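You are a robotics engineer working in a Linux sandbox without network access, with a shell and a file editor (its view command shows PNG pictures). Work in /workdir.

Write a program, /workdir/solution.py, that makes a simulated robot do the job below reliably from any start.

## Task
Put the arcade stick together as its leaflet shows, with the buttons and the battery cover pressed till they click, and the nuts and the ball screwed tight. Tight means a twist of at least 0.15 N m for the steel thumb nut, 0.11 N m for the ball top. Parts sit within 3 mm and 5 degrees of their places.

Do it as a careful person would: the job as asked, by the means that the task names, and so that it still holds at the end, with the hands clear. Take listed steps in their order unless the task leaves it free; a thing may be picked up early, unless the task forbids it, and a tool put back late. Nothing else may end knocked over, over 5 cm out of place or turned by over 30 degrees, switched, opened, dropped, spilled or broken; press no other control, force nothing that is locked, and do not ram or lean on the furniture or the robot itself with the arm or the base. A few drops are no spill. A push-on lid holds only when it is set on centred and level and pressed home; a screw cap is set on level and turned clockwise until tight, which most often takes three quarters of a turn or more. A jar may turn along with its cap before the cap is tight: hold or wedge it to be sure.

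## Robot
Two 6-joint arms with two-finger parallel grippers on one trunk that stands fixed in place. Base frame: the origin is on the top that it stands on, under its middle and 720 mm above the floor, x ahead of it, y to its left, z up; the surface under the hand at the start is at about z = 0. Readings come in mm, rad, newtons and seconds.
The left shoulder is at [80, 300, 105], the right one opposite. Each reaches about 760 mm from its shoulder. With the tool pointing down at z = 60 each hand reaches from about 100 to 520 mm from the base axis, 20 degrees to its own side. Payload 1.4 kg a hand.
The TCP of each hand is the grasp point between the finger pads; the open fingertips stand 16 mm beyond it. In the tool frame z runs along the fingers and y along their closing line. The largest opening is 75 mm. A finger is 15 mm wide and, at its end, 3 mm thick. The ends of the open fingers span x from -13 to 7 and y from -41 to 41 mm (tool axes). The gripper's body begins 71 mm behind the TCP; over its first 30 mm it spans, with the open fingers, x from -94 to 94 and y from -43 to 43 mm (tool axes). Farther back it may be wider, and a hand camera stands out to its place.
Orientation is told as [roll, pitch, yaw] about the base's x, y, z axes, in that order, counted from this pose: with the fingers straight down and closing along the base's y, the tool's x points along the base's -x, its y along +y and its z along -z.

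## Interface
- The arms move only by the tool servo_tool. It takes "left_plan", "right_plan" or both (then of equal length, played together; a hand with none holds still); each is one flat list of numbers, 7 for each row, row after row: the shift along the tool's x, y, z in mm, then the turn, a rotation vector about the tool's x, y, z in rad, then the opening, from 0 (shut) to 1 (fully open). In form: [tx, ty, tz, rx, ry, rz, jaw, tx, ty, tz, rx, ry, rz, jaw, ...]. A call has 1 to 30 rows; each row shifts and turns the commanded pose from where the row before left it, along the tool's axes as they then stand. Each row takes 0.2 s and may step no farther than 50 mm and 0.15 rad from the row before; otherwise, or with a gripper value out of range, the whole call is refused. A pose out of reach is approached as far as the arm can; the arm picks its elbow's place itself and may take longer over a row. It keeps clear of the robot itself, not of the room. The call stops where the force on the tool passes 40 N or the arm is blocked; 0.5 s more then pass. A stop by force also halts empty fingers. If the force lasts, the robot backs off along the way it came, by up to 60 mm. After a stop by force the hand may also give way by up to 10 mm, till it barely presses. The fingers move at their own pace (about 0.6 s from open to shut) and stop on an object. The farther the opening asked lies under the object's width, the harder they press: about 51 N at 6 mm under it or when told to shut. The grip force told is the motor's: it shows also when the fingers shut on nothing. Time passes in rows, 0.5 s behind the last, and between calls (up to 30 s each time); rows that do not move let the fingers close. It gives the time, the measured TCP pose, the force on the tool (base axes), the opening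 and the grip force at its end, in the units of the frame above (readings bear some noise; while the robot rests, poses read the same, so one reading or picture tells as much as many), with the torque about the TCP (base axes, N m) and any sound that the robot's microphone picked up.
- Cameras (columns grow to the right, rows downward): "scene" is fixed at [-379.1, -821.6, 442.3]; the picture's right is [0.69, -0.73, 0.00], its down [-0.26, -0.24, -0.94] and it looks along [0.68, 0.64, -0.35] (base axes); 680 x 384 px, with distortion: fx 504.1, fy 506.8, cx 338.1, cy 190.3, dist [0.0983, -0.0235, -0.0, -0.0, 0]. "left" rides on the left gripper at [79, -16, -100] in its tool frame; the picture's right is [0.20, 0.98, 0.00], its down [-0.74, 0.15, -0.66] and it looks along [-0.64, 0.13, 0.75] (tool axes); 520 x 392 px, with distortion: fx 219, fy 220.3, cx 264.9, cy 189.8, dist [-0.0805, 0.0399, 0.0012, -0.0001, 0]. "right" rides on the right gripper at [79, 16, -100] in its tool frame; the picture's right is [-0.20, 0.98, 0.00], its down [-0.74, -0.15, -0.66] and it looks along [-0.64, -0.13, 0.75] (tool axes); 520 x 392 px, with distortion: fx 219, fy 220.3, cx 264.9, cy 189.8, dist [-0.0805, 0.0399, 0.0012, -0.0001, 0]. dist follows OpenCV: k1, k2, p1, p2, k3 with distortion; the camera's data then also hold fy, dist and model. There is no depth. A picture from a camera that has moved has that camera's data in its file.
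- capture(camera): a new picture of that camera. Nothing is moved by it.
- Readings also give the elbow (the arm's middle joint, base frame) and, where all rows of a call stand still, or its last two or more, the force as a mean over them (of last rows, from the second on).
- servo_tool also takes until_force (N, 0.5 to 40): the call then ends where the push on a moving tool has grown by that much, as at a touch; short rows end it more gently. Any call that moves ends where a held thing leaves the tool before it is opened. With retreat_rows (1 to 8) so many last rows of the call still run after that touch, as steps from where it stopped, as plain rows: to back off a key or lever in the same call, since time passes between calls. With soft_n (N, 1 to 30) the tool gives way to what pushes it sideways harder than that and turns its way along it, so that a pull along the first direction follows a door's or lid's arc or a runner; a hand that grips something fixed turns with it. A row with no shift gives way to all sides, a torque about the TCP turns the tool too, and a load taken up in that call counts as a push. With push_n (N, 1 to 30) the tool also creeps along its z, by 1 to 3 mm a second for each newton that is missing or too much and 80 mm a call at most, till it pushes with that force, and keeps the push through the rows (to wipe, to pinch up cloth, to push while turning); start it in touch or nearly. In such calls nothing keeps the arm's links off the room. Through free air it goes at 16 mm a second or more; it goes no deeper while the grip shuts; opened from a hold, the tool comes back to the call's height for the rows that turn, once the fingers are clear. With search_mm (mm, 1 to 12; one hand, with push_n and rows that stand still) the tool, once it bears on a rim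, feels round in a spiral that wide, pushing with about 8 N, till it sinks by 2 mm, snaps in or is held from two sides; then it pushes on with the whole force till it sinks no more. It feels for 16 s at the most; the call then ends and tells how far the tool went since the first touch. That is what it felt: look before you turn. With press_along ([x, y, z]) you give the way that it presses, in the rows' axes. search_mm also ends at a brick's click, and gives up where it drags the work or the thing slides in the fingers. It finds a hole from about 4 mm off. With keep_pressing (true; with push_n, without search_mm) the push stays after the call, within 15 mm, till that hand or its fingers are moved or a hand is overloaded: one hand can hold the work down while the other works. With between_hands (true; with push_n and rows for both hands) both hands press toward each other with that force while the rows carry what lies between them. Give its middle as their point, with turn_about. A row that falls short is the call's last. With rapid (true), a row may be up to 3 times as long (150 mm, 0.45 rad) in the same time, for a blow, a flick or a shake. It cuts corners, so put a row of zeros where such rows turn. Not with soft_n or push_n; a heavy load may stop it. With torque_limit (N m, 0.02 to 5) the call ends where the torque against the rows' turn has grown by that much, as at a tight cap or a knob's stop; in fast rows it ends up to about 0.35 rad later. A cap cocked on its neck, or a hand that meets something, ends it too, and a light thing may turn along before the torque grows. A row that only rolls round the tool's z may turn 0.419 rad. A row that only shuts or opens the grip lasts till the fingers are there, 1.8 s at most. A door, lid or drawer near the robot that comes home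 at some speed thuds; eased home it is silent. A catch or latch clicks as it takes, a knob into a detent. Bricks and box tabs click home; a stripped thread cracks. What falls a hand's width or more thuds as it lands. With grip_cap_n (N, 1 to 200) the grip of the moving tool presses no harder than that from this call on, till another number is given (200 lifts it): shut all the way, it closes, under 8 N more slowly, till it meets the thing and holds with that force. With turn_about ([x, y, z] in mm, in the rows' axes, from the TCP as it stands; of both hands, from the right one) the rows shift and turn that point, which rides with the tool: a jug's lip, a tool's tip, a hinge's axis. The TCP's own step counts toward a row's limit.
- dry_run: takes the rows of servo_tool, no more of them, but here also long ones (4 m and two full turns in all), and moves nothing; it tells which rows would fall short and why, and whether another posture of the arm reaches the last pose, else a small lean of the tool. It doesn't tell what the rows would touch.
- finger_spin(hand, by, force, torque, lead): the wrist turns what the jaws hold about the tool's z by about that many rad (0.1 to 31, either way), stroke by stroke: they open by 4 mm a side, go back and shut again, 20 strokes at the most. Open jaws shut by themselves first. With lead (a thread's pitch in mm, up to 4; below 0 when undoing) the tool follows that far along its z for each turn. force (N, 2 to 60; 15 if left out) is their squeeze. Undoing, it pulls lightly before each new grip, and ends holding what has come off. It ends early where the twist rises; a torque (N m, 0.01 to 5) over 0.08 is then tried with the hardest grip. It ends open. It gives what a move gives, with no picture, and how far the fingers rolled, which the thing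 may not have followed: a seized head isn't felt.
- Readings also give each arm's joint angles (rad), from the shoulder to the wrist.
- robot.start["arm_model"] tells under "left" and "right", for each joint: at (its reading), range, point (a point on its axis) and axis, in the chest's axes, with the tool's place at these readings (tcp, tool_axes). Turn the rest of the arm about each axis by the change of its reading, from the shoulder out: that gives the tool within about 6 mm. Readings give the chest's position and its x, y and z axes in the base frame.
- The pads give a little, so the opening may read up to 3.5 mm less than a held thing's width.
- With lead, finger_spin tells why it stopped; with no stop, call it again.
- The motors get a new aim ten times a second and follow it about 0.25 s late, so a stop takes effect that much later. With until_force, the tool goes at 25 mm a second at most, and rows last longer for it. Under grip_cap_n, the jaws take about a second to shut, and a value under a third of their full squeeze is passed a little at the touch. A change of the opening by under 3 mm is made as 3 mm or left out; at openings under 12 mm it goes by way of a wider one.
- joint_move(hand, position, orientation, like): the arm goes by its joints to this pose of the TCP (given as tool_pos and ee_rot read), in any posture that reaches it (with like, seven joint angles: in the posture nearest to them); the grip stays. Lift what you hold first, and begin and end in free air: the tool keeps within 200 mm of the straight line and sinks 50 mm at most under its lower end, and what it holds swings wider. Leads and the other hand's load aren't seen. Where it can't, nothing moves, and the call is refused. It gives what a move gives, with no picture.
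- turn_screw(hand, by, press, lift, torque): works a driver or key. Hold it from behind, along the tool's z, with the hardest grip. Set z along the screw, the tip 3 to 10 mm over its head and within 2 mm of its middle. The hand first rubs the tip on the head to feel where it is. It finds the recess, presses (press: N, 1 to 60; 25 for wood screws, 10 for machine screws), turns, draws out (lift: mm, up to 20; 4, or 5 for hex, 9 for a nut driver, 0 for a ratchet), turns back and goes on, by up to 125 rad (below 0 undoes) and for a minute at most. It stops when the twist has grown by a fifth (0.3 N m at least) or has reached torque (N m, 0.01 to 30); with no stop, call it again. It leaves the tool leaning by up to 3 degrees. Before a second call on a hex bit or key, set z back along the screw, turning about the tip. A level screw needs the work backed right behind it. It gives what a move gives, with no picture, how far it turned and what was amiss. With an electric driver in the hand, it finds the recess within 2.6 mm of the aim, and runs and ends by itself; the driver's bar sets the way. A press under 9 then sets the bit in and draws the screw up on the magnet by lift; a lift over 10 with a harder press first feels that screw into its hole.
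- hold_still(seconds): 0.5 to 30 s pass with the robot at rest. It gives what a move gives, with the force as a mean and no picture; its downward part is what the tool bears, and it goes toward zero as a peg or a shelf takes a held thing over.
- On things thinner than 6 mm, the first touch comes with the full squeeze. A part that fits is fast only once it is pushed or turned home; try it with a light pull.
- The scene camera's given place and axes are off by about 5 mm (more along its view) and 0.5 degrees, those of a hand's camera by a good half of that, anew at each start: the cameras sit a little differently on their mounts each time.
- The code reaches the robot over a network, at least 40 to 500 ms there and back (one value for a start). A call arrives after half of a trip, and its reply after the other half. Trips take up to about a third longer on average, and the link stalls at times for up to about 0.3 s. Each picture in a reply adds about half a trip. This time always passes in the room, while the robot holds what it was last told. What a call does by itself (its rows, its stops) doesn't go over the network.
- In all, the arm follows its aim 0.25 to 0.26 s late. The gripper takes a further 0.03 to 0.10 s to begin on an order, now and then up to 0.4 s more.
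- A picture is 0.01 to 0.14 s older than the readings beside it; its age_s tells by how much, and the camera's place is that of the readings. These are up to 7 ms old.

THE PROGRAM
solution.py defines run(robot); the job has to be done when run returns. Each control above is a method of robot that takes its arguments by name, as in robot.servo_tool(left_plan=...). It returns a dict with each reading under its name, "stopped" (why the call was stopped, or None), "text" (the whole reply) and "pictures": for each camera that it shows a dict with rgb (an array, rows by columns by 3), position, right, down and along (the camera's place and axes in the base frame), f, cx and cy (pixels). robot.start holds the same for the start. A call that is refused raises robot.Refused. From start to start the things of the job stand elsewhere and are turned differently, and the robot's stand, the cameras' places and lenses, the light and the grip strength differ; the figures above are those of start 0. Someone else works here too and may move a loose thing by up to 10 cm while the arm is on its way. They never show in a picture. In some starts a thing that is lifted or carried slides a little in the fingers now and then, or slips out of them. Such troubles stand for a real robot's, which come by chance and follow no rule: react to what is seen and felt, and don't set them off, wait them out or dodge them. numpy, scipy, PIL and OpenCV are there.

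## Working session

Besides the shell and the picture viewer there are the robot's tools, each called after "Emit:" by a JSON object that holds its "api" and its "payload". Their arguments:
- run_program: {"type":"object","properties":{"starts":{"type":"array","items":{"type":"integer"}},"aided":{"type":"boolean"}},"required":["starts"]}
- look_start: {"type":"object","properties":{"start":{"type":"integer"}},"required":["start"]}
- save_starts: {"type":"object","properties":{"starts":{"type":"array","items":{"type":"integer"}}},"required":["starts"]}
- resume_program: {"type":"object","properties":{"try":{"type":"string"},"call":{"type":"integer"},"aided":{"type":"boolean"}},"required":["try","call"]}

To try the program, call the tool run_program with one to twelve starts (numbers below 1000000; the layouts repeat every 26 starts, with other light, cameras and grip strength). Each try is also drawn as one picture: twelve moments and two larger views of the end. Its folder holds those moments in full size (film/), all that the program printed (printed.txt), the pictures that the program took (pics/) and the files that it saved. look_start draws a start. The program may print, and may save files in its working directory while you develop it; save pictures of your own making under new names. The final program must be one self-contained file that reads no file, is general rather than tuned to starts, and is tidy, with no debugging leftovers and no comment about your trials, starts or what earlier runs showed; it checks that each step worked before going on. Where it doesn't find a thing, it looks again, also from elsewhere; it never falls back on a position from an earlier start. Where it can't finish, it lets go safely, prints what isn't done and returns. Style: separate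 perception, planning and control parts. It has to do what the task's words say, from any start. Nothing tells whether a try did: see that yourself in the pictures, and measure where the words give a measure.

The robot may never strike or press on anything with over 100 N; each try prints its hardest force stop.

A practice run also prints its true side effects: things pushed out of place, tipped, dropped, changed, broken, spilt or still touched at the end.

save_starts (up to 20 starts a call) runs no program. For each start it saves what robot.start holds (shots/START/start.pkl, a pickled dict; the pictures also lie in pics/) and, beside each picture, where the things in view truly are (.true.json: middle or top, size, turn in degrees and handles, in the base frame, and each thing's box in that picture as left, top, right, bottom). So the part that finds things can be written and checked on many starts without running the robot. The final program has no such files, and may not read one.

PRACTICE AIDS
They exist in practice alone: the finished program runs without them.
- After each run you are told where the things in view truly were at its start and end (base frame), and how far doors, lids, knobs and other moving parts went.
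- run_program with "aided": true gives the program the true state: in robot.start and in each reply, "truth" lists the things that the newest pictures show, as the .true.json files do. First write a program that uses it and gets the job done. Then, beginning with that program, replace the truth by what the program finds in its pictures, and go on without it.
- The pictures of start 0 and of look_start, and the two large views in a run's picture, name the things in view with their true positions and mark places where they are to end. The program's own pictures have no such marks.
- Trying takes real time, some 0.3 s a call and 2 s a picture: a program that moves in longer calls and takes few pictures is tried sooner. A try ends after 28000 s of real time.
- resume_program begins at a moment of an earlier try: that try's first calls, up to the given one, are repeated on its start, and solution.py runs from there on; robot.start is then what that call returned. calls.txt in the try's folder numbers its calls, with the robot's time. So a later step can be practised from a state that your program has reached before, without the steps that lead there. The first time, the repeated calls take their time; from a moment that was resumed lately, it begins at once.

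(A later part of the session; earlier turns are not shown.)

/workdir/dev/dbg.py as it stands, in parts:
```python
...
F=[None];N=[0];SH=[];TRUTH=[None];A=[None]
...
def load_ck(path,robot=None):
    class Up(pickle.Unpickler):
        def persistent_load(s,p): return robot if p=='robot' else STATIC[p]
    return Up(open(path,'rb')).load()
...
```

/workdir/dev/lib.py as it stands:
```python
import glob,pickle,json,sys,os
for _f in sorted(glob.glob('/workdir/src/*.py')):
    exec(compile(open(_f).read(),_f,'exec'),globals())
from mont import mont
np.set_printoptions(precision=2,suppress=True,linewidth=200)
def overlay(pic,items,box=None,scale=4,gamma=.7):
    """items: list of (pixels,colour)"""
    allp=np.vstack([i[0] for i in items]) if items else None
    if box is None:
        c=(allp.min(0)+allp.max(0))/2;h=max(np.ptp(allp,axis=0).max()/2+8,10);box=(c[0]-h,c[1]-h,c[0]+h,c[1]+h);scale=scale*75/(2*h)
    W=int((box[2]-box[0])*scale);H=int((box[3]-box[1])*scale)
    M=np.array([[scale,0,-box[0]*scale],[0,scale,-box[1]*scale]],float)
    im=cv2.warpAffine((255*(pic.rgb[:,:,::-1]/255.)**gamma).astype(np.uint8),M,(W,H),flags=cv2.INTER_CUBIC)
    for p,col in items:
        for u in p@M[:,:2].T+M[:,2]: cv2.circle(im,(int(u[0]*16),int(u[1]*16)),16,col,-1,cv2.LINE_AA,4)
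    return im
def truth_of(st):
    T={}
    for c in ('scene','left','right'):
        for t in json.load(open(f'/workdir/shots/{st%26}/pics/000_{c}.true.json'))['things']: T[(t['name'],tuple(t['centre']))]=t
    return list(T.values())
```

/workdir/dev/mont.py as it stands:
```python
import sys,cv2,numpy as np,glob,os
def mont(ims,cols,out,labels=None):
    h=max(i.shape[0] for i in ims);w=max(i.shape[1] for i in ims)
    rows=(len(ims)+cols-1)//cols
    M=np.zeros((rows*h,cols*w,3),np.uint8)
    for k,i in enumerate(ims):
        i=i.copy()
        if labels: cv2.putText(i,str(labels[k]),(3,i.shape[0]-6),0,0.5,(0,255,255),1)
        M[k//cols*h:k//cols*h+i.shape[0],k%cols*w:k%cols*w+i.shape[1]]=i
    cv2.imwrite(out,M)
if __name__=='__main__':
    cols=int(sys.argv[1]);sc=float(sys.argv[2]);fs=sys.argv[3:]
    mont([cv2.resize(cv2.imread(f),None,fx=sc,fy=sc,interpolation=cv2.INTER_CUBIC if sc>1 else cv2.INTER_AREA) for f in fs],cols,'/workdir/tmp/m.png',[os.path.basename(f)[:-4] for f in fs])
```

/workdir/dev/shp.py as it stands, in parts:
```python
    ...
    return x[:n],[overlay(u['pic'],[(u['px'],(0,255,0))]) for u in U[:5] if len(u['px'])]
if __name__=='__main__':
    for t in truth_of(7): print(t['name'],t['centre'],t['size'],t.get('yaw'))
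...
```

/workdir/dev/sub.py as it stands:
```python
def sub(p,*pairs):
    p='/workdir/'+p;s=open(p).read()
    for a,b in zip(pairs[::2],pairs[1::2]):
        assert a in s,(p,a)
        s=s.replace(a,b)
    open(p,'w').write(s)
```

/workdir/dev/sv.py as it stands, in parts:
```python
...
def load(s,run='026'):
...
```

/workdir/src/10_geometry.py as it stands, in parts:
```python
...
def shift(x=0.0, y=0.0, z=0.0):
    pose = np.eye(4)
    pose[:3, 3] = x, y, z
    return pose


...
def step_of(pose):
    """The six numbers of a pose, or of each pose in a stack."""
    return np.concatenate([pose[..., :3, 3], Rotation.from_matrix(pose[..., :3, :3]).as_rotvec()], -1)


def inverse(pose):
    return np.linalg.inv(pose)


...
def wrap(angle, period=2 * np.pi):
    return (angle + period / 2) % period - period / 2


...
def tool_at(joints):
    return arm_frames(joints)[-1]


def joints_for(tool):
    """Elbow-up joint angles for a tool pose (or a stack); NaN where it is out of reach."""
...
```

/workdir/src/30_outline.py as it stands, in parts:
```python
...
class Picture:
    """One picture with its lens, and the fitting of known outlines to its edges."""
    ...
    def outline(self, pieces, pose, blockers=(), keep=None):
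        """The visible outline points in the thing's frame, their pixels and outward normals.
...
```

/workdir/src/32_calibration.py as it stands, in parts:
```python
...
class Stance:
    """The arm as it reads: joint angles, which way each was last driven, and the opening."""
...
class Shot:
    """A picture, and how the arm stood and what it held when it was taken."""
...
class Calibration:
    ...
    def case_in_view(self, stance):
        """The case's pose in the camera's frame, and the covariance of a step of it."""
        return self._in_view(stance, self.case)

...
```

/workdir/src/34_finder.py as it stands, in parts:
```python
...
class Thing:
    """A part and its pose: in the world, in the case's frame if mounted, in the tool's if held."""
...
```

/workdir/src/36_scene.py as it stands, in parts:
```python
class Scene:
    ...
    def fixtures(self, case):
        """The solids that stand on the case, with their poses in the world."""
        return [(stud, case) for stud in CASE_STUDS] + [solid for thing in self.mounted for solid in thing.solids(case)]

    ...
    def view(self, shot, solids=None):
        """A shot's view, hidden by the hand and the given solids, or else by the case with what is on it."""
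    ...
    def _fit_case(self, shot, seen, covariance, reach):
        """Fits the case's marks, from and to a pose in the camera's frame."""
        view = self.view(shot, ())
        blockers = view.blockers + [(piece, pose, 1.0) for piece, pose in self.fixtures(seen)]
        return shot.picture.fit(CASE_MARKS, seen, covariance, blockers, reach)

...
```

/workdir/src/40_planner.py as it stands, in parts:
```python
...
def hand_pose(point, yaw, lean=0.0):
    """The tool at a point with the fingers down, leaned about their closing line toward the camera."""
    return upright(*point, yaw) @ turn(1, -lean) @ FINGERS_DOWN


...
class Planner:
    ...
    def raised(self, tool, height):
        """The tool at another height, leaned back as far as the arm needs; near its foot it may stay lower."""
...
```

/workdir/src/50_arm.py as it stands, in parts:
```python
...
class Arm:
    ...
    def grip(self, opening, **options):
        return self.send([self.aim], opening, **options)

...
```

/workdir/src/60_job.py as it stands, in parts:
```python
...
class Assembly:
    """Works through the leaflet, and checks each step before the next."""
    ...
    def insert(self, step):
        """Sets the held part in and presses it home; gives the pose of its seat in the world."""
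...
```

View /workdir/tmp/m.png

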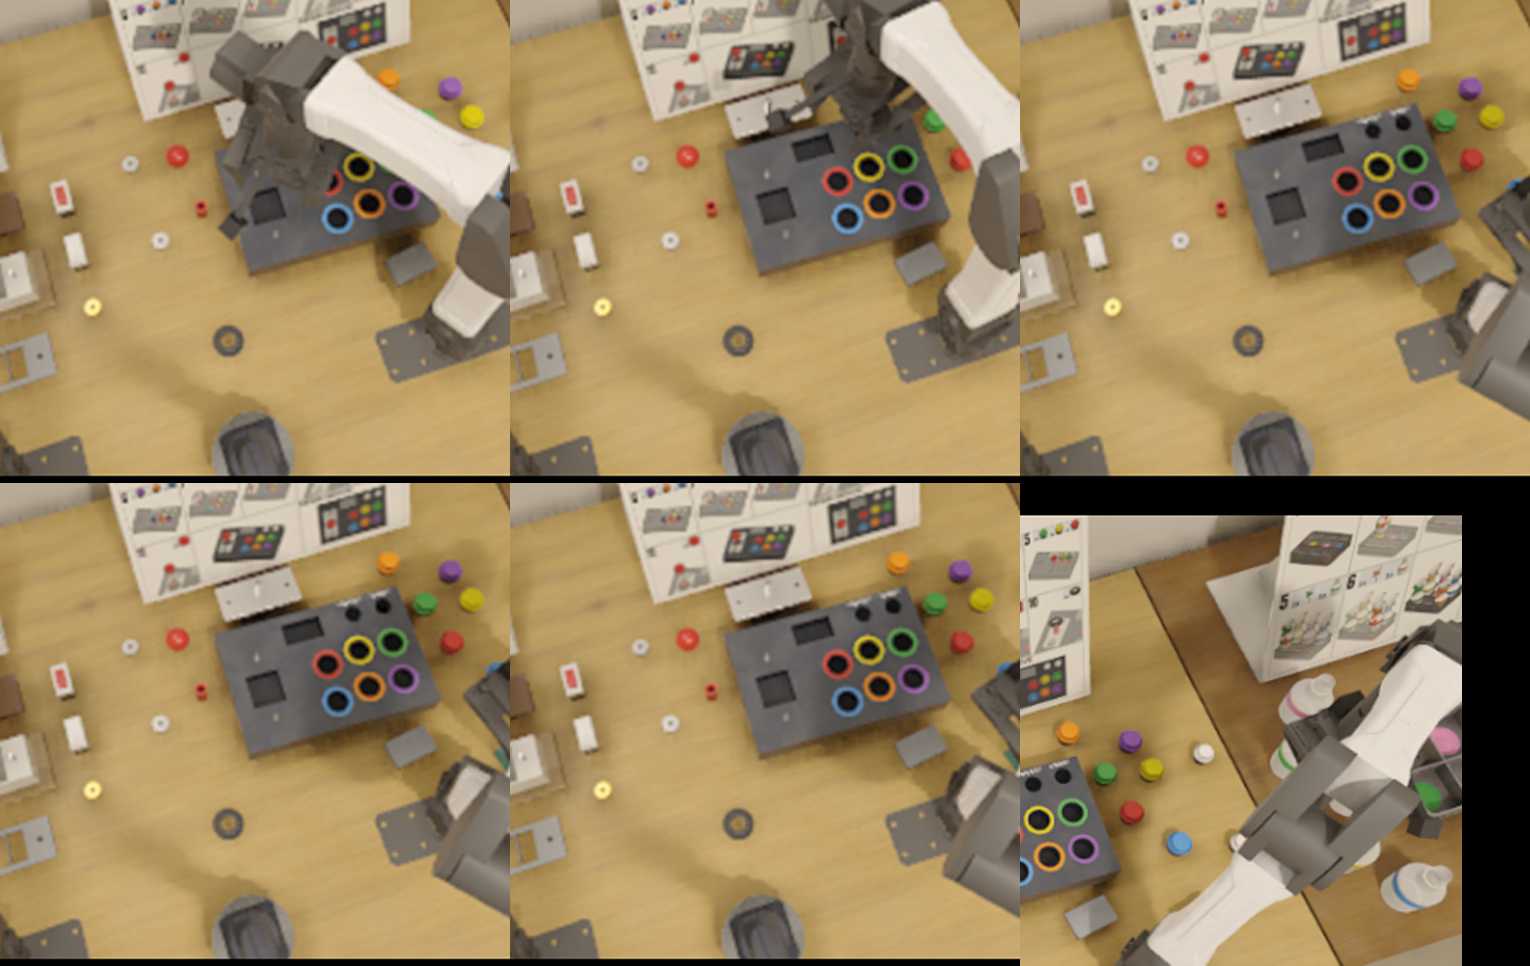

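```bash
cd /workdir; cat > solution.py <<'E'
import sys
sys.path.insert(0,'/workdir/dev')
from lib import *
import re
def run(robot):
    j=Assembly(robot);h=j.hand;pl=j.planner
    h.go([pl.raised(j.arm.tool,180),pl.raised(hand_pose((280,-350,0),0),180)]);h.go([hand_pose((290,-300,150),0)])
    now=tool_at(j.arm.aim);out=[]
    for b in (0,-70):
      for op in ((.6,1) if b==0 else (.6,)):
        for z in (15,45,80,120):
          for lean in (-16,0,16,32):
            for roll in range(-110,111,22):
                if (op==1 or b) and (lean!=0): continue
                P=lambda r,z,ro=roll,le=lean:hand_pose((60+r*np.cos(b*DEG),-300+r*np.sin(b*DEG),z),(b+ro)*DEG,le*DEG)
                W=[now,P(250,120,0,0),P(250,z)]+[P(r,z) for r in range(200,59,-10)]
                rows=np.concatenate([np.r_[step_of(inverse(p)@q),op] for p,q in zip(W,W[1:])])
                try: t=robot.dry_run(right_plan=rows.round(5).tolist())['text']
                except robot.Refused as e: t='REF '+str(e)
                out.append((b,op,z,lean,roll,t))
    pickle.dump(out,open('dry.pkl','wb'));print(out[30][-1][:900])
E
```

```text
(no output)
```

Emit:
{"api": "run_program", "payload": {"starts": [1], "aided": true}}

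```text
start 1: the program ran to its end; ended at 50 s after 266 calls; force stops 0; side effects: none; picture: runs/028_start1/film.png
truly, at the start (base frame, mm): arcade stick case middle [298.0, -205.0, 32.0], turned -92.0 degrees; joystick unit middle [438.0, -155.0, 38.0], turned 0.0 degrees; shaft sleeve middle [325.0, -33.0, 17.0], turned -103.0 degrees; dust washer middle [144.0, -14.0, 6.0], turned -67.0 degrees; battery pack middle [116.0, -416.0, 17.0], turned -75.0 degrees; battery cover middle [164.0, -283.0, 7.0], turned -82.0 degrees; white arcade button middle [197.0, -517.0, 14.0], turned -61.0 degrees; white arcade button middle [337.0, -528.0, 14.0], turned -105.0 degrees; red arcade button middle [285.0, -394.0, 14.0], turned -76.0 degrees; yellow arcade button middle [337.0, -447.0, 14.0], turned -88.0 degrees; green arcade button middle [352.0, -382.0, 14.0], turned -90.0 degrees; blue arcade button middle [222.0, -437.0, 14.0], turned -116.0 degrees; orange arcade button middle [430.0, -356.0, 14.0], turned -60.0 degrees; purple arcade button middle [389.0, -436.0, 14.0], turned -93.0 degrees; steel thumb nut middle [303.0, 33.0, 5.0], turned -127.0 degrees; steel thumb nut middle [425.0, 43.0, 5.0], turned -82.0 degrees
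truly, at the end (base frame, mm): arcade stick case middle [298.0, -205.0, 32.0], turned -92.0 degrees; joystick unit middle [438.0, -155.0, 38.0], turned 0.0 degrees; shaft sleeve middle [325.0, -33.0, 17.0], turned -103.0 degrees; dust washer middle [144.0, -14.0, 6.0], turned -67.0 degrees; battery cover middle [164.0, -283.0, 7.0], turned -82.0 degrees; white arcade button middle [197.0, -517.0, 14.0], turned -61.0 degrees; white arcade button middle [337.0, -528.0, 14.0], turned -105.0 degrees; red arcade button middle [285.0, -394.0, 14.0], turned -76.0 degrees; yellow arcade button middle [337.0, -447.0, 14.0], turned -88.0 degrees; green arcade button middle [352.0, -382.0, 14.0], turned -90.0 degrees; blue arcade button middle [222.0, -437.0, 14.0], turned -116.0 degrees; orange arcade button middle [430.0, -356.0, 14.0], turned -60.0 degrees; purple arcade button middle [389.0, -436.0, 14.0], turned -93.0 degrees; steel thumb nut middle [303.0, 33.0, 5.0], turned -127.0 degrees; steel thumb nut middle [425.0, 43.0, 5.0], turned -82.0 degrees; ball top middle [412.0, -24.0, 16.0], turned -93.0 degrees
right hand would fall short: row 11, 12, 13, 14, 15, 16, 17 (row 11: the arm would meet the robot's body; short by 8.0 mm and 0.0 rad; no clear posture reaches the last pose from here)
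```

```bash
cd /workdir; python - <<'E'
import pickle,re,collections
O=pickle.load(open('runs/028_start1/dry.pkl','rb'));T=collections.defaultdict(list)
for b,op,z,lean,roll,t in O:
    m=re.search(r'\(row (\d+): (.*?); short by (\S+) mm',t)
    if m:
        r=200-10*(int(m[1])-3)+float(m[3]);T[b,op,z,lean].append('%4.0f%s'%(r,' ' if 'body' in m[2] else '*'))
    else: T[b,op,z,lean].append('  -  ' if 'REF' not in t else ' REF ')
print(' '*22,*['%4d '%r for r in range(-110,111,22)])
for k,v in T.items(): print('%-22s'%(k,),*v)
print({re.search(r'\(row \d+: (.*?);',t)[1] for *_,t in O if '(row' in t})
E
```

```text
                       -110   -88   -66   -44   -22     0    22    44    66    88   110 
(0, 0.6, 15, -16)       138   124   104    73    95   134   136   125   104   120   140 
(0, 0.6, 15, 0)         139   130   122    98   125   165   164   128   121   125   139 
(0, 0.6, 15, 16)        139   131   131   115   146   197   192   125   128   130   140 
(0, 0.6, 15, 32)        215*  130   132   123   175   201   190   164   129   130   215*
(0, 0.6, 45, -16)       142   129   112    83    82   120   122   114   112   126   140 
(0, 0.6, 45, 0)         142   133   125   102    95   155   156   117   127   131   142 
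(0, 0.6, 45, 16)        136   134   134   120   136   193   185   129   136   134   138 
(0, 0.6, 45, 32)        214*  130   141   134   155   213   206   132   141   131   214*
(0, 0.6, 80, -16)       134   119   111    95    75   100   100    95   108   119   134 
(0, 0.6, 80, 0)         131   121   118   101    79   128   126   102   118   120   131 
(0, 0.6, 80, 16)        124   124   125   107    85   171   167   109   125   123   125 
(0, 0.6, 80, 32)        212*  123   131   119   138   213   200   121   134   123   212*
(0, 0.6, 120, -16)      116   106   107   101    86*   86*   86*  101   105   104   114 
(0, 0.6, 120, 0)        112   109   108    98    79    80    81    98   107   108   110*
(0, 0.6, 120, 16)       141*  111*  106    91    72   109    88    94   107   111*  141*
(0, 0.6, 120, 32)       211*  155*  114*   93*   72*  175   162    90*  114*  152*  211*
(0, 1, 15, 0)           139   130   122    98   125   165   164   128   121   125   139 
(0, 1, 45, 0)           142   133   125   102    95   155   156   117   127   131   142 
(0, 1, 80, 0)           131   121   118   101    79   128   126   102   118   120   131 
(0, 1, 120, 0)          112   109   108    98    79    80    81    98   107   108   110*
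(-70, 0.6, 15, 0)       181   161   162   150   128   165   165   129   136   160   162 
(-70, 0.6, 45, 0)       159   152   150   143   128   155   156   117   134   149   152 
(-70, 0.6, 80, 0)       132   121   118   101    79   126   125   102   118   120   132 
(-70, 0.6, 120, 0)      112   111   110    98    79    84    81    99   109   109   110*
{'joint 6 at its end (1 is at the shoulder)', 'joint 4 at its end (1 is at the shoulder)', "the arm would meet the robot's body", 'joint 4, 6 at its end (1 is at the shoulder)'}
```

```bash
cd /workdir; cat > solution.py <<'E'
import sys
sys.path.insert(0,'/workdir/dev')
from lib import *
import re
def run(robot):
    j=Assembly(robot);h=j.hand;pl=j.planner;rng=np.random.default_rng(0)
    h.go([pl.raised(j.arm.tool,180),pl.raised(hand_pose((280,-350,0),0),180)]);h.go([hand_pose((290,-300,150),0)])
    now=tool_at(j.arm.aim);out=[]
    for op in (1,.3):
        j.arm.grip(75*op);rng=np.random.default_rng(0)
        for k in range(350):
            b=rng.uniform(-90,60);z=rng.choice([15,20,30,45,60,80,110,140]);lean=rng.choice([-32,-16,-16,0,0,0,16,32]);roll=rng.uniform(-105,105)
            P=lambda r,z,ro=roll,le=lean:hand_pose((60+r*np.cos(b*DEG),-300+r*np.sin(b*DEG),z),(b+ro)*DEG,le*DEG)
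            W=[now,hand_pose((60+250*np.cos(b*DEG/2),-300+250*np.sin(b*DEG/2),130),b*DEG/2),P(250,120,0,0),P(230,z)]+[P(r,z) for r in range(220,59,-10)]
            rows=np.concatenate([np.r_[step_of(inverse(p)@q),op] for p,q in zip(W,W[1:])])
            try: t=robot.dry_run(right_plan=rows.round(5).tolist())['text']
            except robot.Refused as e: t='REF '+str(e)
            out.append((b,op,z,lean,roll,t))
    pickle.dump(out,open('dry.pkl','wb'))
E
```

```text
(no output)
```

Emit:
{"api": "run_program", "payload": {"starts": [1], "aided": true}}

```text
start 1: the program ran to its end; ended at 128 s after 704 calls; force stops 0; side effects: none; picture: runs/029_start1/film.png
truly, at the start (base frame, mm): arcade stick case middle [298.0, -205.0, 32.0], turned -92.0 degrees; joystick unit middle [438.0, -155.0, 38.0], turned 0.0 degrees; shaft sleeve middle [325.0, -33.0, 17.0], turned -103.0 degrees; dust washer middle [144.0, -14.0, 6.0], turned -67.0 degrees; battery pack middle [116.0, -416.0, 17.0], turned -75.0 degrees; battery cover middle [164.0, -283.0, 7.0], turned -82.0 degrees; white arcade button middle [197.0, -517.0, 14.0], turned -61.0 degrees; white arcade button middle [337.0, -528.0, 14.0], turned -105.0 degrees; red arcade button middle [285.0, -394.0, 14.0], turned -76.0 degrees; yellow arcade button middle [337.0, -447.0, 14.0], turned -88.0 degrees; green arcade button middle [352.0, -382.0, 14.0], turned -90.0 degrees; blue arcade button middle [222.0, -437.0, 14.0], turned -116.0 degrees; orange arcade button middle [430.0, -356.0, 14.0], turned -60.0 degrees; purple arcade button middle [389.0, -436.0, 14.0], turned -93.0 degrees; steel thumb nut middle [303.0, 33.0, 5.0], turned -127.0 degrees; steel thumb nut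 middle [425.0, 43.0, 5.0], turned -82.0 degrees
truly, at the end (base frame, mm): arcade stick case middle [298.0, -205.0, 32.0], turned -92.0 degrees; joystick unit middle [438.0, -155.0, 38.0], turned 0.0 degrees; shaft sleeve middle [325.0, -33.0, 17.0], turned -103.0 degrees; dust washer middle [144.0, -14.0, 6.0], turned -67.0 degrees; battery cover middle [164.0, -283.0, 7.0], turned -82.0 degrees; white arcade button middle [197.0, -517.0, 14.0], turned -61.0 degrees; white arcade button middle [337.0, -528.0, 14.0], turned -105.0 degrees; red arcade button middle [285.0, -394.0, 14.0], turned -76.0 degrees; yellow arcade button middle [337.0, -447.0, 14.0], turned -88.0 degrees; green arcade button middle [352.0, -382.0, 14.0], turned -90.0 degrees; blue arcade button middle [222.0, -437.0, 14.0], turned -116.0 degrees; orange arcade button middle [430.0, -356.0, 14.0], turned -60.0 degrees; purple arcade button middle [389.0, -436.0, 14.0], turned -93.0 degrees; steel thumb nut middle [303.0, 33.0, 5.0], turned -127.0 degrees; steel thumb nut middle [425.0, 43.0, 5.0], turned -82.0 degrees; ball top middle [412.0, -24.0, 16.0], turned -93.0 degrees
```

```bash
cd /workdir/dev; cat > guard.py <<'E'
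from lib import *
import re
def data():
    D=[]
    for run,r0,n0 in (('028',200,3),('029',220,4)):
        for b,op,z,lean,roll,t in pickle.load(open(f'/workdir/runs/{run}_start1/dry.pkl','rb')):
            m=re.search(r'\(row (\d+): (.*?); short by (\S+) mm',t)
            if m and 'body' in m[2] and int(m[1])>n0:
                r=r0-10*(int(m[1])-n0)+float(m[3]);D.append((b,op if run=='029' else 1,z,lean,roll,r))
    return np.array(D)
D=data()
if __name__=='__main__':
    A={tuple(d[[0,2,3,4]]):d[5] for d in D if d[1]==1};d=np.array([A[tuple(x[[0,2,3,4]])]-x[5] for x in D if x[1]<1 and tuple(x[[0,2,3,4]]) in A]);print(len(D),'open-narrow',np.percentile(d,[0,10,50,75,90,100]))
    D=D[D[:,1]==1]
    T=np.array([hand_pose((r*np.cos(b*DEG),r*np.sin(b*DEG),z),(b+roll)*DEG,lean*DEG) for b,op,z,lean,roll,r in D])
    def hand_pts(p):
        Y,x0,x1,z0,z1,cx,cy,cz,ch,fy=p
        L=np.linspace(0,1,9)[:,None]
        def edges(lo,hi):
            c=np.array([[x,y,z] for x in (lo[0],hi[0]) for y in (lo[1],hi[1]) for z in (lo[2],hi[2])])
            return np.vstack([c[i]*(1-L)+c[j]*L for i in range(8) for j in range(i) if (i^j) in (1,2,4)])
        fin=np.vstack([np.array([x,s*(fy+y),z])*(1-L)+np.array([x2,s*(fy+y2),z2])*L for s in(-1,1) for (x,y,z),(x2,y2,z2) in [((6,2.4,13),(8,6.4,-16)),((8,6.4,-16),(8,21,-52)),((-6,2,13),(-28,3,-16)),((-28,3,-16),(-61,18,-52))]])
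        return np.vstack([edges((x0,-Y,z0),(x1,Y,z1)),edges((cx-ch,cy-ch,cz-ch),(cx+ch,cy+ch,cz+ch)),fin])
    def sdbox(P,c,h):
        q=np.abs(P-c)-h;return np.linalg.norm(np.maximum(q,0),axis=-1)+np.minimum(q.max(-1),0)
    def res(p,full=False):
        P=np.einsum('nij,mj->nmi',T[:,:3,:3],hand_pts(p[:10]))+T[:,None,:3,3]
        hx,hy,h,R,H,ox,mg,sx=p[10:]
        d1=sdbox(P,[ox,0,0],[hx,hy,h]).min(1)
        sw=np.array([joints_for(shift(60,-300)@t)[0] for t in T]);u=np.stack([np.cos(sw),np.sin(sw)],-1)
        Q=np.stack([(P[...,:2]*u[:,None]).sum(-1),P[...,1]*u[:,None,0]-P[...,0]*u[:,None,1],P[...,2]],-1)
        d2=sdbox(Q,[sx,0,0],[R,35,H]).min(1)
        if full: return d1,d2
        return np.minimum(d1,d2)-mg
    p0=np.array([70,-80,0,-100,-70,85,16,-105,15,37.5,45,100,57,35,135,0,8,15.]);S=np.array([10,15,15,15,10,8,3,8,5,10,10,10,10,10,15,5,5,10.])
    f=least_squares(lambda p:np.r_[res(p)/2,(p-p0)/S],p0,loss='soft_l1',diff_step=1e-3,x_scale=S,max_nfev=40)
    print(f.x);r=res(f.x);print(np.percentile(r,[0,2,10,50,90,98,100]))
    d1,d2=res(f.x,True)
    for i in np.argsort(-np.abs(r))[:25]: print(D[i],'%.1f  %.0f %.0f'%(r[i],d1[i],d2[i]))
E
OMP_NUM_THREADS=1 python guard.py
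```

```text
806 open-narrow [-11.   0.  13.  24.  27.  31.]
[ 65.27 -75.76   7.67 -73.67 -73.67  76.22  16.51 -93.69  17.63  35.76  75.17 117.31  74.07  60.71 162.83 -25.5   -9.31  11.21]
[-19.99 -11.51  -5.22   0.15   4.54  11.83  25.26]
[-46.75   1.   110.     0.    11.36 102.  ] 25.3  23 16
[-60.68   1.    30.    32.    35.94 142.  ] -20.0  -29 -21
[  0.   1. 120.  32.  22. 162.] -18.7  61 -28
[  0.   1.  15. -16. -44.  73.] -17.8  -11 -27
[-88.59   1.    15.   -16.   -20.84 113.  ] -16.5  -26 -8
[-70.   1. 120.   0.   0.  84.] 16.2  33 7
[-89.97   1.    60.     0.    22.68 147.  ] -16.0  6 -25
[  0.   1.  80. -16.   0. 100.] 15.7  41 6
[ -3.25   1.    80.   -16.     5.46 103.  ] 15.7  42 6
[  0.   1.  80. -16.  22. 100.] 15.7  27 6
[ 11.22   1.    20.   -16.   -35.72  72.  ] -14.3  -3 -24
[ 17.48   1.   110.    32.    15.66 182.  ] -13.8  51 -23
[  0.   1. 120.  16.   0. 109.] 13.7  65 4
[  0.   1.  80.  16.  22. 167.] -13.7  53 -23
[ 22.96   1.   110.     0.    18.56  95.  ] 13.6  24 4
[  0.   1.  15.  16.   0. 197.] 13.5  32 4
[  0.   1. 120.   0.   0.  80.] 13.1  41 4
[  0.   1. 120.   0.   0.  80.] 13.1  41 4
[ 18.86   1.    30.   -32.   -30.92  65.  ] -13.1  -8 -22
[  0.   1.  15.  32. -44. 123.] -12.8  -22 -10
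[-24.05   1.    20.    16.     0.2  196.  ] 12.4  25 3
[  0.   1.  15.  32.  22. 190.] -11.6  -1 -21
[-62.56   1.    30.    32.    63.19 146.  ] -11.4  -21 -5
[  0.   1. 120.  32.   0. 175.] -11.3  61 -21
[ 30.28   1.    20.    32.   -49.11 134.  ] -11.2  -21 -8
```

```bash
cd /workdir/dev; cat > t16.py <<'E'
from guard import *
for s in range(26):
    T=truth_of(s);o=''
    for t in T:
        p=np.array(t['centre'][:2])-ARM_FOOT[:2];r=np.hypot(*p);b=np.arctan2(p[1],p[0])/DEG
        if r<175 and 'case' not in t['name']: o+=' %s r%.0f b%.0f roll%.0f;'%(t['name'][:13],r,b,wrap((t['yaw']-b)*DEG,np.pi)/DEG)
    c=[t for t in T if 'case' in t['name']][0]
    print(s,c['centre'][:2],c['yaw'],o)
A={tuple(d[[0,2,3,4]]):d[5] for d in D if d[1]==1}
for x in sorted([x for x in D if x[1]<1 and tuple(x[[0,2,3,4]]) in A and x[2]<=30 and x[3]<=0 and abs(x[0])<35],key=lambda x:(x[3],x[4])): print(x[[0,2,3,4]].round(),x[5],A[tuple(x[[0,2,3,4]])])
E
OMP_NUM_THREADS=1 python t16.py; cd ..; for s in 0 1 13; do python - <<E
import sys;sys.path.insert(0,'dev')
from dbg import *
j,_=load_ck('runs/027_start$s/ck_0.pkl');v=j.calibration.values
print(v[:6]/DEG,v[21:24],v[24:],[t['centre'] for t in truth_of($s) if 'case' in t['name']],pickle.load(open('shots/$s/start.pkl','rb'))['chest position'])
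E
done
```

```text
0 [242.0, -205.0] -84.0 
1 [298.0, -205.0] -92.0  battery pack r129 b-64 roll-11; battery cover r105 b9 roll89;
2 [292.0, -161.0] -97.0 
3 [272.0, -206.0] -99.0  battery pack r127 b-56 roll-18;
4 [251.0, -213.0] -94.0  battery pack r136 b-66 roll-59; battery cover r175 b-43 roll-58;
5 [240.0, -211.0] -87.0  battery pack r168 b-69 roll0;
6 [239.0, -211.0] -91.0  battery cover r173 b-38 roll-62;
7 [296.0, -213.0] -95.0 
8 [345.0, -192.0] -89.0  battery pack r139 b-41 roll-83;
9 [258.0, -207.0] -95.0 
10 [336.0, -203.0] -91.0  battery cover r136 b-29 roll-45;
11 [317.0, -202.0] -99.0 
12 [275.0, -202.0] -95.0  battery pack r96 b-48 roll-55;
13 [335.0, -155.0] -90.0  battery cover r124 b9 roll55;
14 [297.0, -214.0] -88.0  battery cover r111 b-49 roll-14;
15 [252.0, -203.0] -98.0 
16 [305.0, -206.0] -85.0  battery pack r132 b-49 roll-22;
17 [261.0, -202.0] -94.0 
18 [269.0, -215.0] -93.0  battery pack r118 b-56 roll-2;
19 [263.0, -205.0] -88.0 
20 [243.0, -205.0] -92.0  battery pack r165 b-64 roll-14;
21 [252.0, -199.0] -86.0  battery pack r172 b-78 roll15;
22 [248.0, -209.0] -90.0  battery cover r169 b-40 roll-65;
23 [248.0, -191.0] -92.0 
24 [336.0, -145.0] -93.0 
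25 [267.0, -204.0] -93.0 
[ 19.  30. -32. -31.] 65.0 65.0
[ 24.  20. -32. -25.] 76.0 76.0
[ 19.  30. -32. -22.] 77.0 77.0
[ -5.  15. -32.  30.] 108.0 108.0
[  4.  30. -32.  57.] 104.0 104.0
[ 32.  15. -32.  87.] 116.0 142.0
[-11.  30. -32. 101.] 99.0 124.0
[ 14.  20. -16. -68.] 92.0 110.0
[  4.  30. -16. -61.] 87.0 103.0
[-33.  15. -16. -43.] 85.0 114.0
[ 11.  20. -16. -36.] 72.0 72.0
[ -7.  30. -16. -24.] 89.0 89.0
[  6.  20. -16.  13.] 137.0 137.0
[ -1.  15. -16.  23.] 135.0 135.0
[  3.  20. -16.  39.] 131.0 131.0
[ 11.  30. -16.  44.] 122.0 122.0
[-20.  20. -16.  49.] 119.0 119.0
[ -1.  20. -16.  50.] 118.0 118.0
[ -5.  15. -16.  56.] 108.0 108.0
[-13.  15. -16.  59.] 103.0 103.0
[  8.  20. -16.  91.] 100.0 122.0
[ 29.  20.   0. -96.] 113.0 132.0
[ 19.  15.   0. -90.] 113.0 131.0
[-26.  30.   0. -79.] 112.0 131.0
[ 11.  15.   0. -70.] 108.0 125.0
[ 28.  15.   0. -58.] 102.0 115.0
[ 33.  20.   0. -56.] 101.0 115.0
[ 31.  15.   0. -44.] 91.0 97.0
[-18.  20.   0. -43.] 94.0 100.0
[ 24.  30.   0. -37.] 91.0 93.0
[-16.  15.   0. -27.] 115.0 115.0
[33. 30.  0. -5.] 155.0 155.0
[-35.  30.   0.  13.] 163.0 163.0
[-16.  30.   0.  21.] 161.0 161.0
[-5. 15.  0. 24.] 164.0 164.0
[ 4. 20.  0. 24.] 163.0 163.0
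[-6. 15.  0. 26.] 161.0 161.0
[-28.  30.   0.  44.] 119.0 119.0
[14. 30.  0. 49.] 103.0 109.0
[16. 30.  0. 56.] 101.0 118.0
[-19.  15.   0.  57.] 97.0 112.0
[ 1. 15.  0. 70.] 102.0 121.0
[24. 20.  0. 90.] 105.0 129.0
[ 20.  15.   0. 100.] 112.0 134.0
[ 23.  30.   0. 101.] 109.0 135.0
[-0.   -0.23  0.76  0.24  0.01 -2.49] [-2.08 -0.   -0.01] [ 237.82 -207.01   -1.47] [[242.0, -205.0, 32.0]] [-0.2, 0.0, 105.1]
[-0.   -0.07  1.1   1.92  1.48 -1.73] [-2.37 -0.   -0.02] [ 286.17 -210.75   -1.61] [[298.0, -205.0, 32.0]] [0.1, 0.1, 105.0]
[ 0.02 -0.2  -0.28 -0.52  0.74  2.71] [-4.89  0.   -0.01] [ 339.13 -155.2    -1.58] [[335.0, -155.0, 32.0]] [-0.0, 0.1, 105.2]
```

```bash
cd /workdir/dev; cat ../runs/027_start13/pics/302_right.json | head -c 600; cat > rp.py <<'E'
"""replay helpers"""
from dbg import *
import dbg
dbg.F[0]=open('/dev/null','w')
KN={st.kind.name:st.kind for st in LEAFLET}
def rd(run): return glob.glob(f'/workdir/runs/{run}')[0]
def shots(run): return pickle.load(open(rd(run)+'/shots.pkl','rb'))
def pic(run,n):
    f=f'{rd(run)}/pics/{n:03d}_right';d=json.load(open(f+'.json'));d['rgb']=cv2.imread(f+'.png')[:,:,::-1].copy();return Picture(d)
def get(run,n,prev=True):
    S=shots(run);i=[s['n'] for s in S].index(n);s=S[i]
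    j,_=load_ck(f"{rd(run)}/ck_{s['step']}.pkl");dbg.A[0]=j
    if len(s['values'])==len(j.calibration.values): j.calibration.values=s['values']
    return j,Shot(pic(run,n),Stance(**s['stance']),s['held'] and Thing(KN[s['held'][0]],s['held'][1],.85)),s
def draw(sh,items,scale=2,box=(0,0,520,392)): return overlay(sh.picture,items,box,scale)
E
cat > t17.py <<'E'
from rp import *
j,sh,s=get('027_start13',302);sc=j.scene;cal=j.calibration
e,cov=cal.case_in_view(sh.stance);f=sc._fit_case(sh,e,cov+sc.CASE_SHIFT,8.);print(f.seen,f.support)
v=sc.view(sh,());bl=v.blockers+[(p,P,1.) for p,P in sc.fixtures(e)]
cv2.imwrite('../tmp/m.png',draw(sh,[(sh.picture.outline(CASE_MARKS,e,bl)[1],(0,255,0)),(sh.picture.outline(CASE_MARKS,f.pose,bl)[1],(0,0,255))]))
E
OMP_NUM_THREADS=1 python t17.py
```

```text
cat: ../runs/027_start13/pics/302_right.json: No such file or directory
Traceback (most recent call last):
  File "/workdir/dev/t17.py", line 2, in <module>
    j,sh,s=get('027_start13',302);sc=j.scene;cal=j.calibration
           ~~~^^^^^^^^^^^^^^^^^^^
  File "/workdir/dev/rp.py", line 14, in get
    return j,Shot(pic(run,n),Stance(**s['stance']),s['held'] and Thing(KN[s['held'][0]],s['held'][1],.85)),s
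                  ~~~^^^^^^^
  File "/workdir/dev/rp.py", line 9, in pic
    f=f'{rd(run)}/pics/{n:03d}_right';d=json.load(open(f+'.json'));d['rgb']=cv2.imread(f+'.png')[:,:,::-1].copy();return Picture(d)
                                                  ~~~~^^^^^^^^^^^
FileNotFoundError: [Errno 2] No such file or directory: '/workdir/runs/027_start13/pics/302_right.json'
```

View /workdir/tmp/m.png

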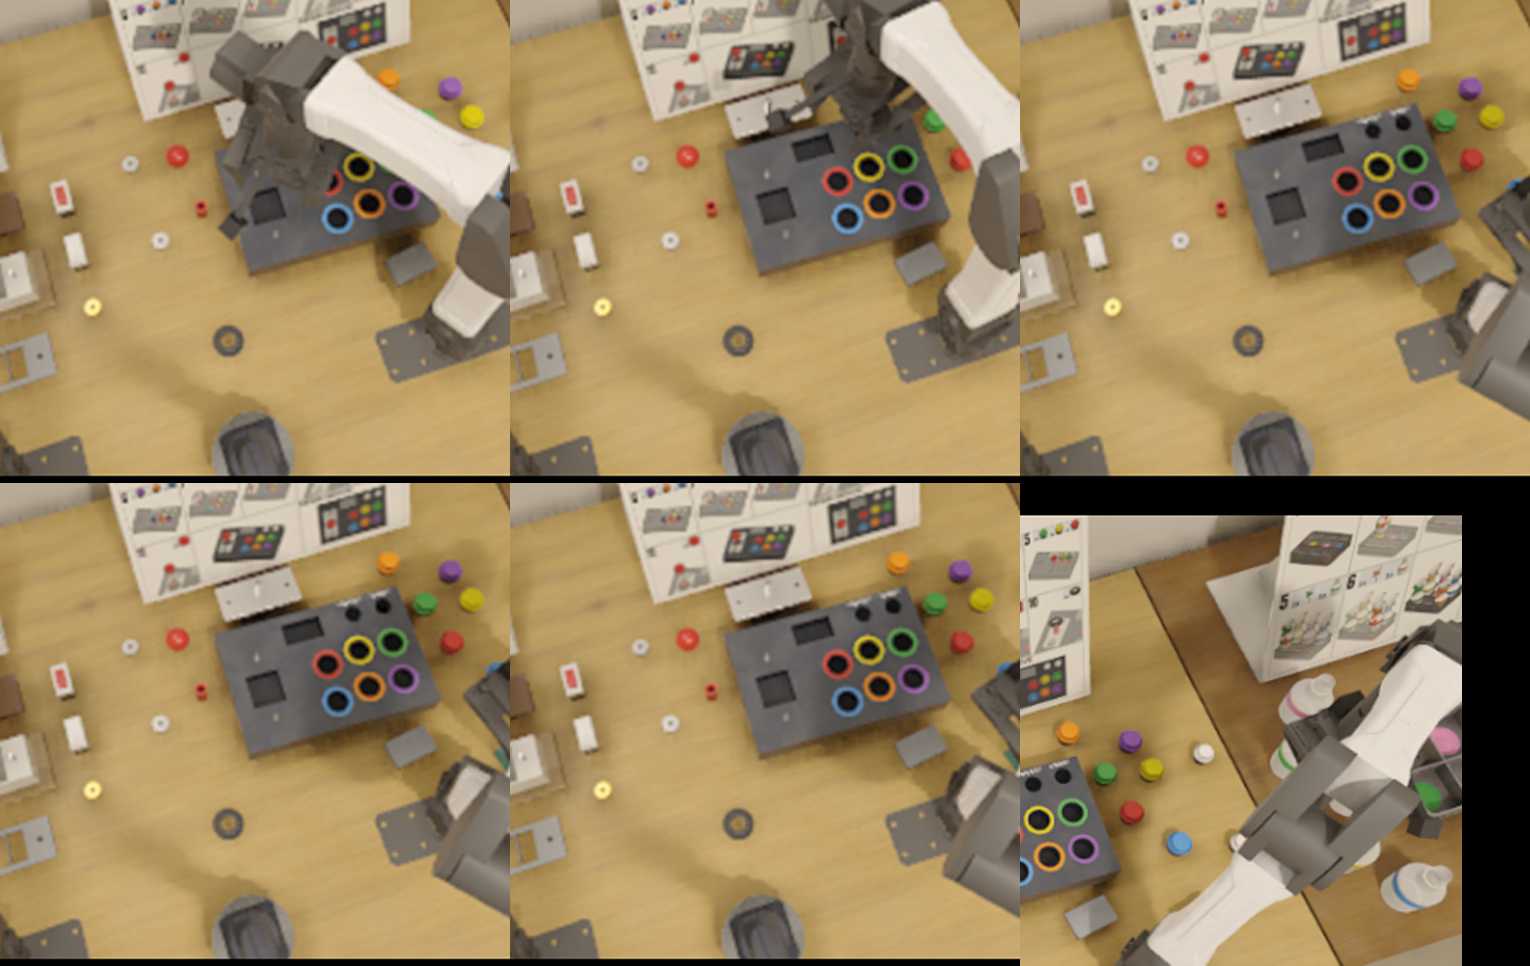

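```bash
cd /workdir; ls runs/027_start13/pics | grep png | tr '\n' ' '; echo; ls runs/027_start0/pics | grep -c png; grep -c capture runs/027_start0/calls.txt; grep capture runs/027_start13/calls.txt | tail -3; grep 'shot #' runs/027_start13/debug.txt | tail -3; du -sh runs/027_start0
```

```text
000_left.png 000_right.png 000_scene.png 003_right.png 006_right.png 008_right.png 011_right.png 013_right.png 015_right.png 018_right.png 020_right.png 023_right.png 025_right.png 028_right.png 030_right.png 033_right.png 035_right.png 038_right.png 040_right.png 042_right.png 045_right.png 048_right.png 050_right.png 055_right.png 060_right.png 062_right.png 078_right.png 080_right.png 085_right.png 088_right.png 091_right.png 106_right.png 119_right.png 121_right.png 126_right.png 129_right.png 132_right.png 144_right.png 146_right.png 151_right.png 154_right.png 156_right.png 168_right.png 170_right.png 177_right.png 181_right.png 183_right.png 195_right.png 197_right.png 201_right.png 205_right.png 207_right.png 220_right.png 222_right.png 224_right.png 226_right.png 229_right.png 233_right.png 236_right.png 238_right.png 253_right.png 256_right.png 261_right.png 264_right.png 266_right.png 277_right.png 279_right.png 286_right.png 290_right.png 292_right.png 305_right.png 307_right.png 311_right.png 314_right.png 316_right.png 327_right.png 329_right.png 336_right.png 340_right.png 
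104
101
292 370.5 s capture
299 377.2 s capture
302 382.3 s capture
  shot #292
  shot #299
  shot #302
44M	runs/027_start0
```

```bash
cd /workdir/dev; python - <<'E'
from sub import sub
sub('dev/rp.py',"""    f=f'{rd(run)}/pics/{n:03d}_right';d""","""    N=[s['n'] for s in shots(run)];P=sorted((f[:-4] for f in glob.glob(f'{rd(run)}/pics/*_right.png')),key=lambda f:int(os.path.basename(f).split('_')[0]))
    f=P[len(P)-len(N)+N.index(n)];d""")
E
OMP_NUM_THREADS=1 python t17.py
```

```text
54 0.8333333333333334
```

View /workdir/tmp/m.png

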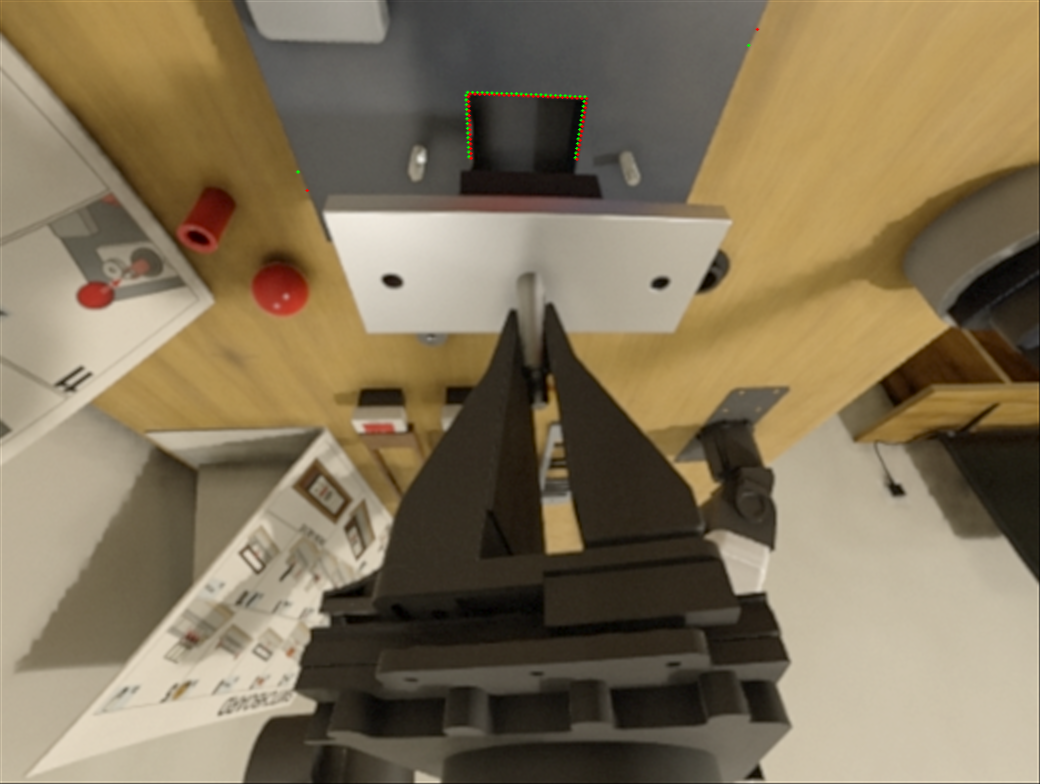

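```bash
cd /workdir/dev; cat > sm.py <<'E'
import sys,re,glob
verbose='-v' in sys.argv
for run in [a for a in sys.argv[1:] if a[0]!='-']:
  for d in sorted(glob.glob(f'/workdir/runs/{run}*'),key=lambda d:int(d.split('start')[1])):
    T=open(d+'/debug.txt').read();parts=re.split(r'^=== ',T,flags=re.M)
    print(d.split('/')[-1],'end t',re.findall(r' t(\d+) n',T)[-1],'survey',re.findall(r'stock (\d+ / \d+)',parts[0])[-1:], *re.findall(r'TROUBLE.*',parts[0]))
    for p in parts[1:]:
        L=p.split('\n');o=L[0].split(' t ')[0][:16].ljust(16);flag=False
        g=re.findall(r'grasp at (\[.*?\]) roll (\S+) lean (\S+) clear (\S+)',p)
        if g: o+=' r%s l%s c%s'%g[-1][1:]
        if len(g)>2: o+=f' PLANS{len(g)}';flag=True
        m=re.findall(r'grasped (\[.*?\]) axis .*?\] (\S+)',p);o+=''.join(' g'+x[1] for x in m)
        for i,l in enumerate(L):
            if 'feel_in' in l:
                k=i-1
                while k>0 and L[k].startswith('    #'): k-=1
                o+=' set(%s) in%s%d'%(L[k].split('settled ')[-1],'' if 'True' in l else 'FAIL',i-k-1);flag|=i-k-1>1
                pp=re.search(r'part (\[.*?\])',L[i-1]);o+=' '+(re.sub(r'\s+',' ',pp[1]) if pp else '')
        s=[l for l in L if 'snap' in l]
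        if s: o+=' snap F%s z%s'%(re.search(r'F \[.*?(\S+)\s*\]',s[0])[1],(re.search(r'part \[.*?(\S+)\s*\]',s[0]) or [0,'?'])[1])
        n=p.count('torque_limit')
        if n: o+=f" strokes {n} stops {p.count('torque grew')} Mz {max(map(float,re.findall(r'Mz (\S+)',p)))}"
        for key in ('SLID','NEW','LOST','TROUBLE','short','heard: [^s]','case None','left the tool','passed its limit'):
            x=re.findall(key+r'.{0,38}',p)
            if x: o+=f' |{len(x)}x {x[0]}';flag=True
        pl=re.findall(r'places (\d+)',p)
        if len(set(pl))>1: o+=' CASEMOVED';flag=True
        if flag or verbose: print('  ',o)
E
python sm.py -v 027_start0 027_start13
```

```text
027_start0 end t 1154 survey ['16 / 16']
   0 battery pack   r-51 l0 c50 g0.92 set(0.5 -0.3) in1 [ -1.4 -0.3 -11. ] |1x SLID [-2.91 -0.41 42.  ] axis [ 3.6 -0.3] 
   1 battery cover  r-37 l0 c28 g0.87 set(1.3 -0.3) in1 [-0.1 -1.4 0.4] snap F20.1 z-2.5
   2 white button   r-5 l0 c30 g0.78 set(1.2 -0.2) in1 [-0.7 -0.3 -9. ] snap F14.9 z-17.8
   3 white button   r-108 l0 c18 g0.71 set(0.8 -0.6) in1 [ 0.5 -0.5 -11.3] snap F15.1 z-17.4
   4 green button   r5 l0 c14 PLANS4 g0.63 set(0.6 -0.8) in1 [ -0.5 -0.1 -10.3] snap F13.8 z-16.5
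   5 yellow button  r-1 l0 c29 g0.75 set(0.6 -0.3) in1 [ -0.4 -0.6 -10.8] snap F15.7 z-17.6
   6 red button     r-7 l0 c21 g0.65 set(1.2 -0.4) in1 [-0.1 -0.5 -9.3] snap F14. z-17.
   7 purple button  r-28 l0 c22 g0.63 set(1.0 -0.6) in1 [ 0.3 -0.7 -10.7] snap F14.9 z-16.7
   8 orange button  r-70 l0 c24 g0.59 set(0.7 -0.1) in1 [ 0.2 -0.2 -9.6] snap F13.5 z-16.5
   9 blue button    r5 l0 c59 g0.75 set(0.7 0.1) in1 [-0.4 -0.7 -9.9] snap F13.1 z-17.1
   10 joystick unit r-38 l0 c16 g0.88 set(0.6 0.4) in1 [ -0.6 -0.5 -13.6]
   11 thumb nut     r2 l8 c23 g0.89 set(1.2 -0.2) in1 [ 0.1 -0.2 12.2] strokes 18 stops 1 Mz 0.54
   12 thumb nut     r-6 l0 c23 g0.90 set(0.7 0.5) in1 [ 0. 1. 13.9] strokes 11 stops 2 Mz 0.52 |1x SLID [-2.12 -0.45 18.35] axis [0.2 0.2] 0.
   13 shaft sleeve  r17 l0 c15 g0.72 set(0.7 0.0) in1 [-1.6 0.1 35.7]
   14 dust washer   r2 l0 c20 g0.69 set(0.6 0.7) inFAIL7 [ 0. 0.5 40. ] set(0.4 0.3) in1 [-1. -1.1 30.5]
   15 ball top      r-7 l8 c20 g0.85 set(0.6 -0.4) in1 [-0. -1.1 47.4] strokes 5 stops 1 Mz 0.6
027_start13 end t 386 survey ['16 / 16']
   0 battery pack   r-71 l0 c26 g0.95 set(1.6 -0.9) in1 [-0.5 -0.7 -8.9]
   1 battery cover  r54 l0 c13 g0.71 set(0.7 -0.2) inFAIL7 [-0.6 -0.1 8.5] set(0.6 -0.4) in1 [1.2 0.2 0.9] snap F22. z-2.3
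   2 white button   r-2 l0 c42 g0.77 set(0.1 0.5) in1 [ 0.1 -0.2 -9.1] snap F16.8 z-17.4
   3 white button   r-2 l0 c24 g0.74 set(0.4 -0.4) in1 [ 0.7 -0.4 -9.1] snap F17. z-17.2
   4 green button   r51 l8 c15 g0.47 set(0.4 0.2) in1 [ 0. -1.3 -10.4] snap F17.2 z-15.8
   5 yellow button  r2 l0 c17 g0.59 set(0.6 0.1) in1 [-0.4 0.3 -8.6] snap F14. z-16.2
   6 red button     r-6 l0 c20 PLANS4 g0.57 set(0.9 -0.1) in1 [ -1.1 -0.7 -11.2] snap F14.9 z-16.7 |1x NEW red button [ 335. -342.] 0.89; |1x LOST red button; |1x case None places 1
   7 purple button  r-1 l8 c23 g0.44 set(0.6 -0.1) in1 [-1. -1.3 -8.4] snap F13.9 z-15.6
   8 orange button  r-56 l0 c25 g0.57 set(0.5 0.2) in1 [-0.1 -0.3 -8.8] snap F14.2 z-15.9
   9 blue button    r-7 l0 c24 g0.56 set(0.7 0.2) in1 [-0.5 -0.6 -9. ] snap F14.5 z-16.2
   10 joystick unit r-3 l16 c20 g0.85 |1x TROUBLE the case is not where it was |1x case None places 1
```

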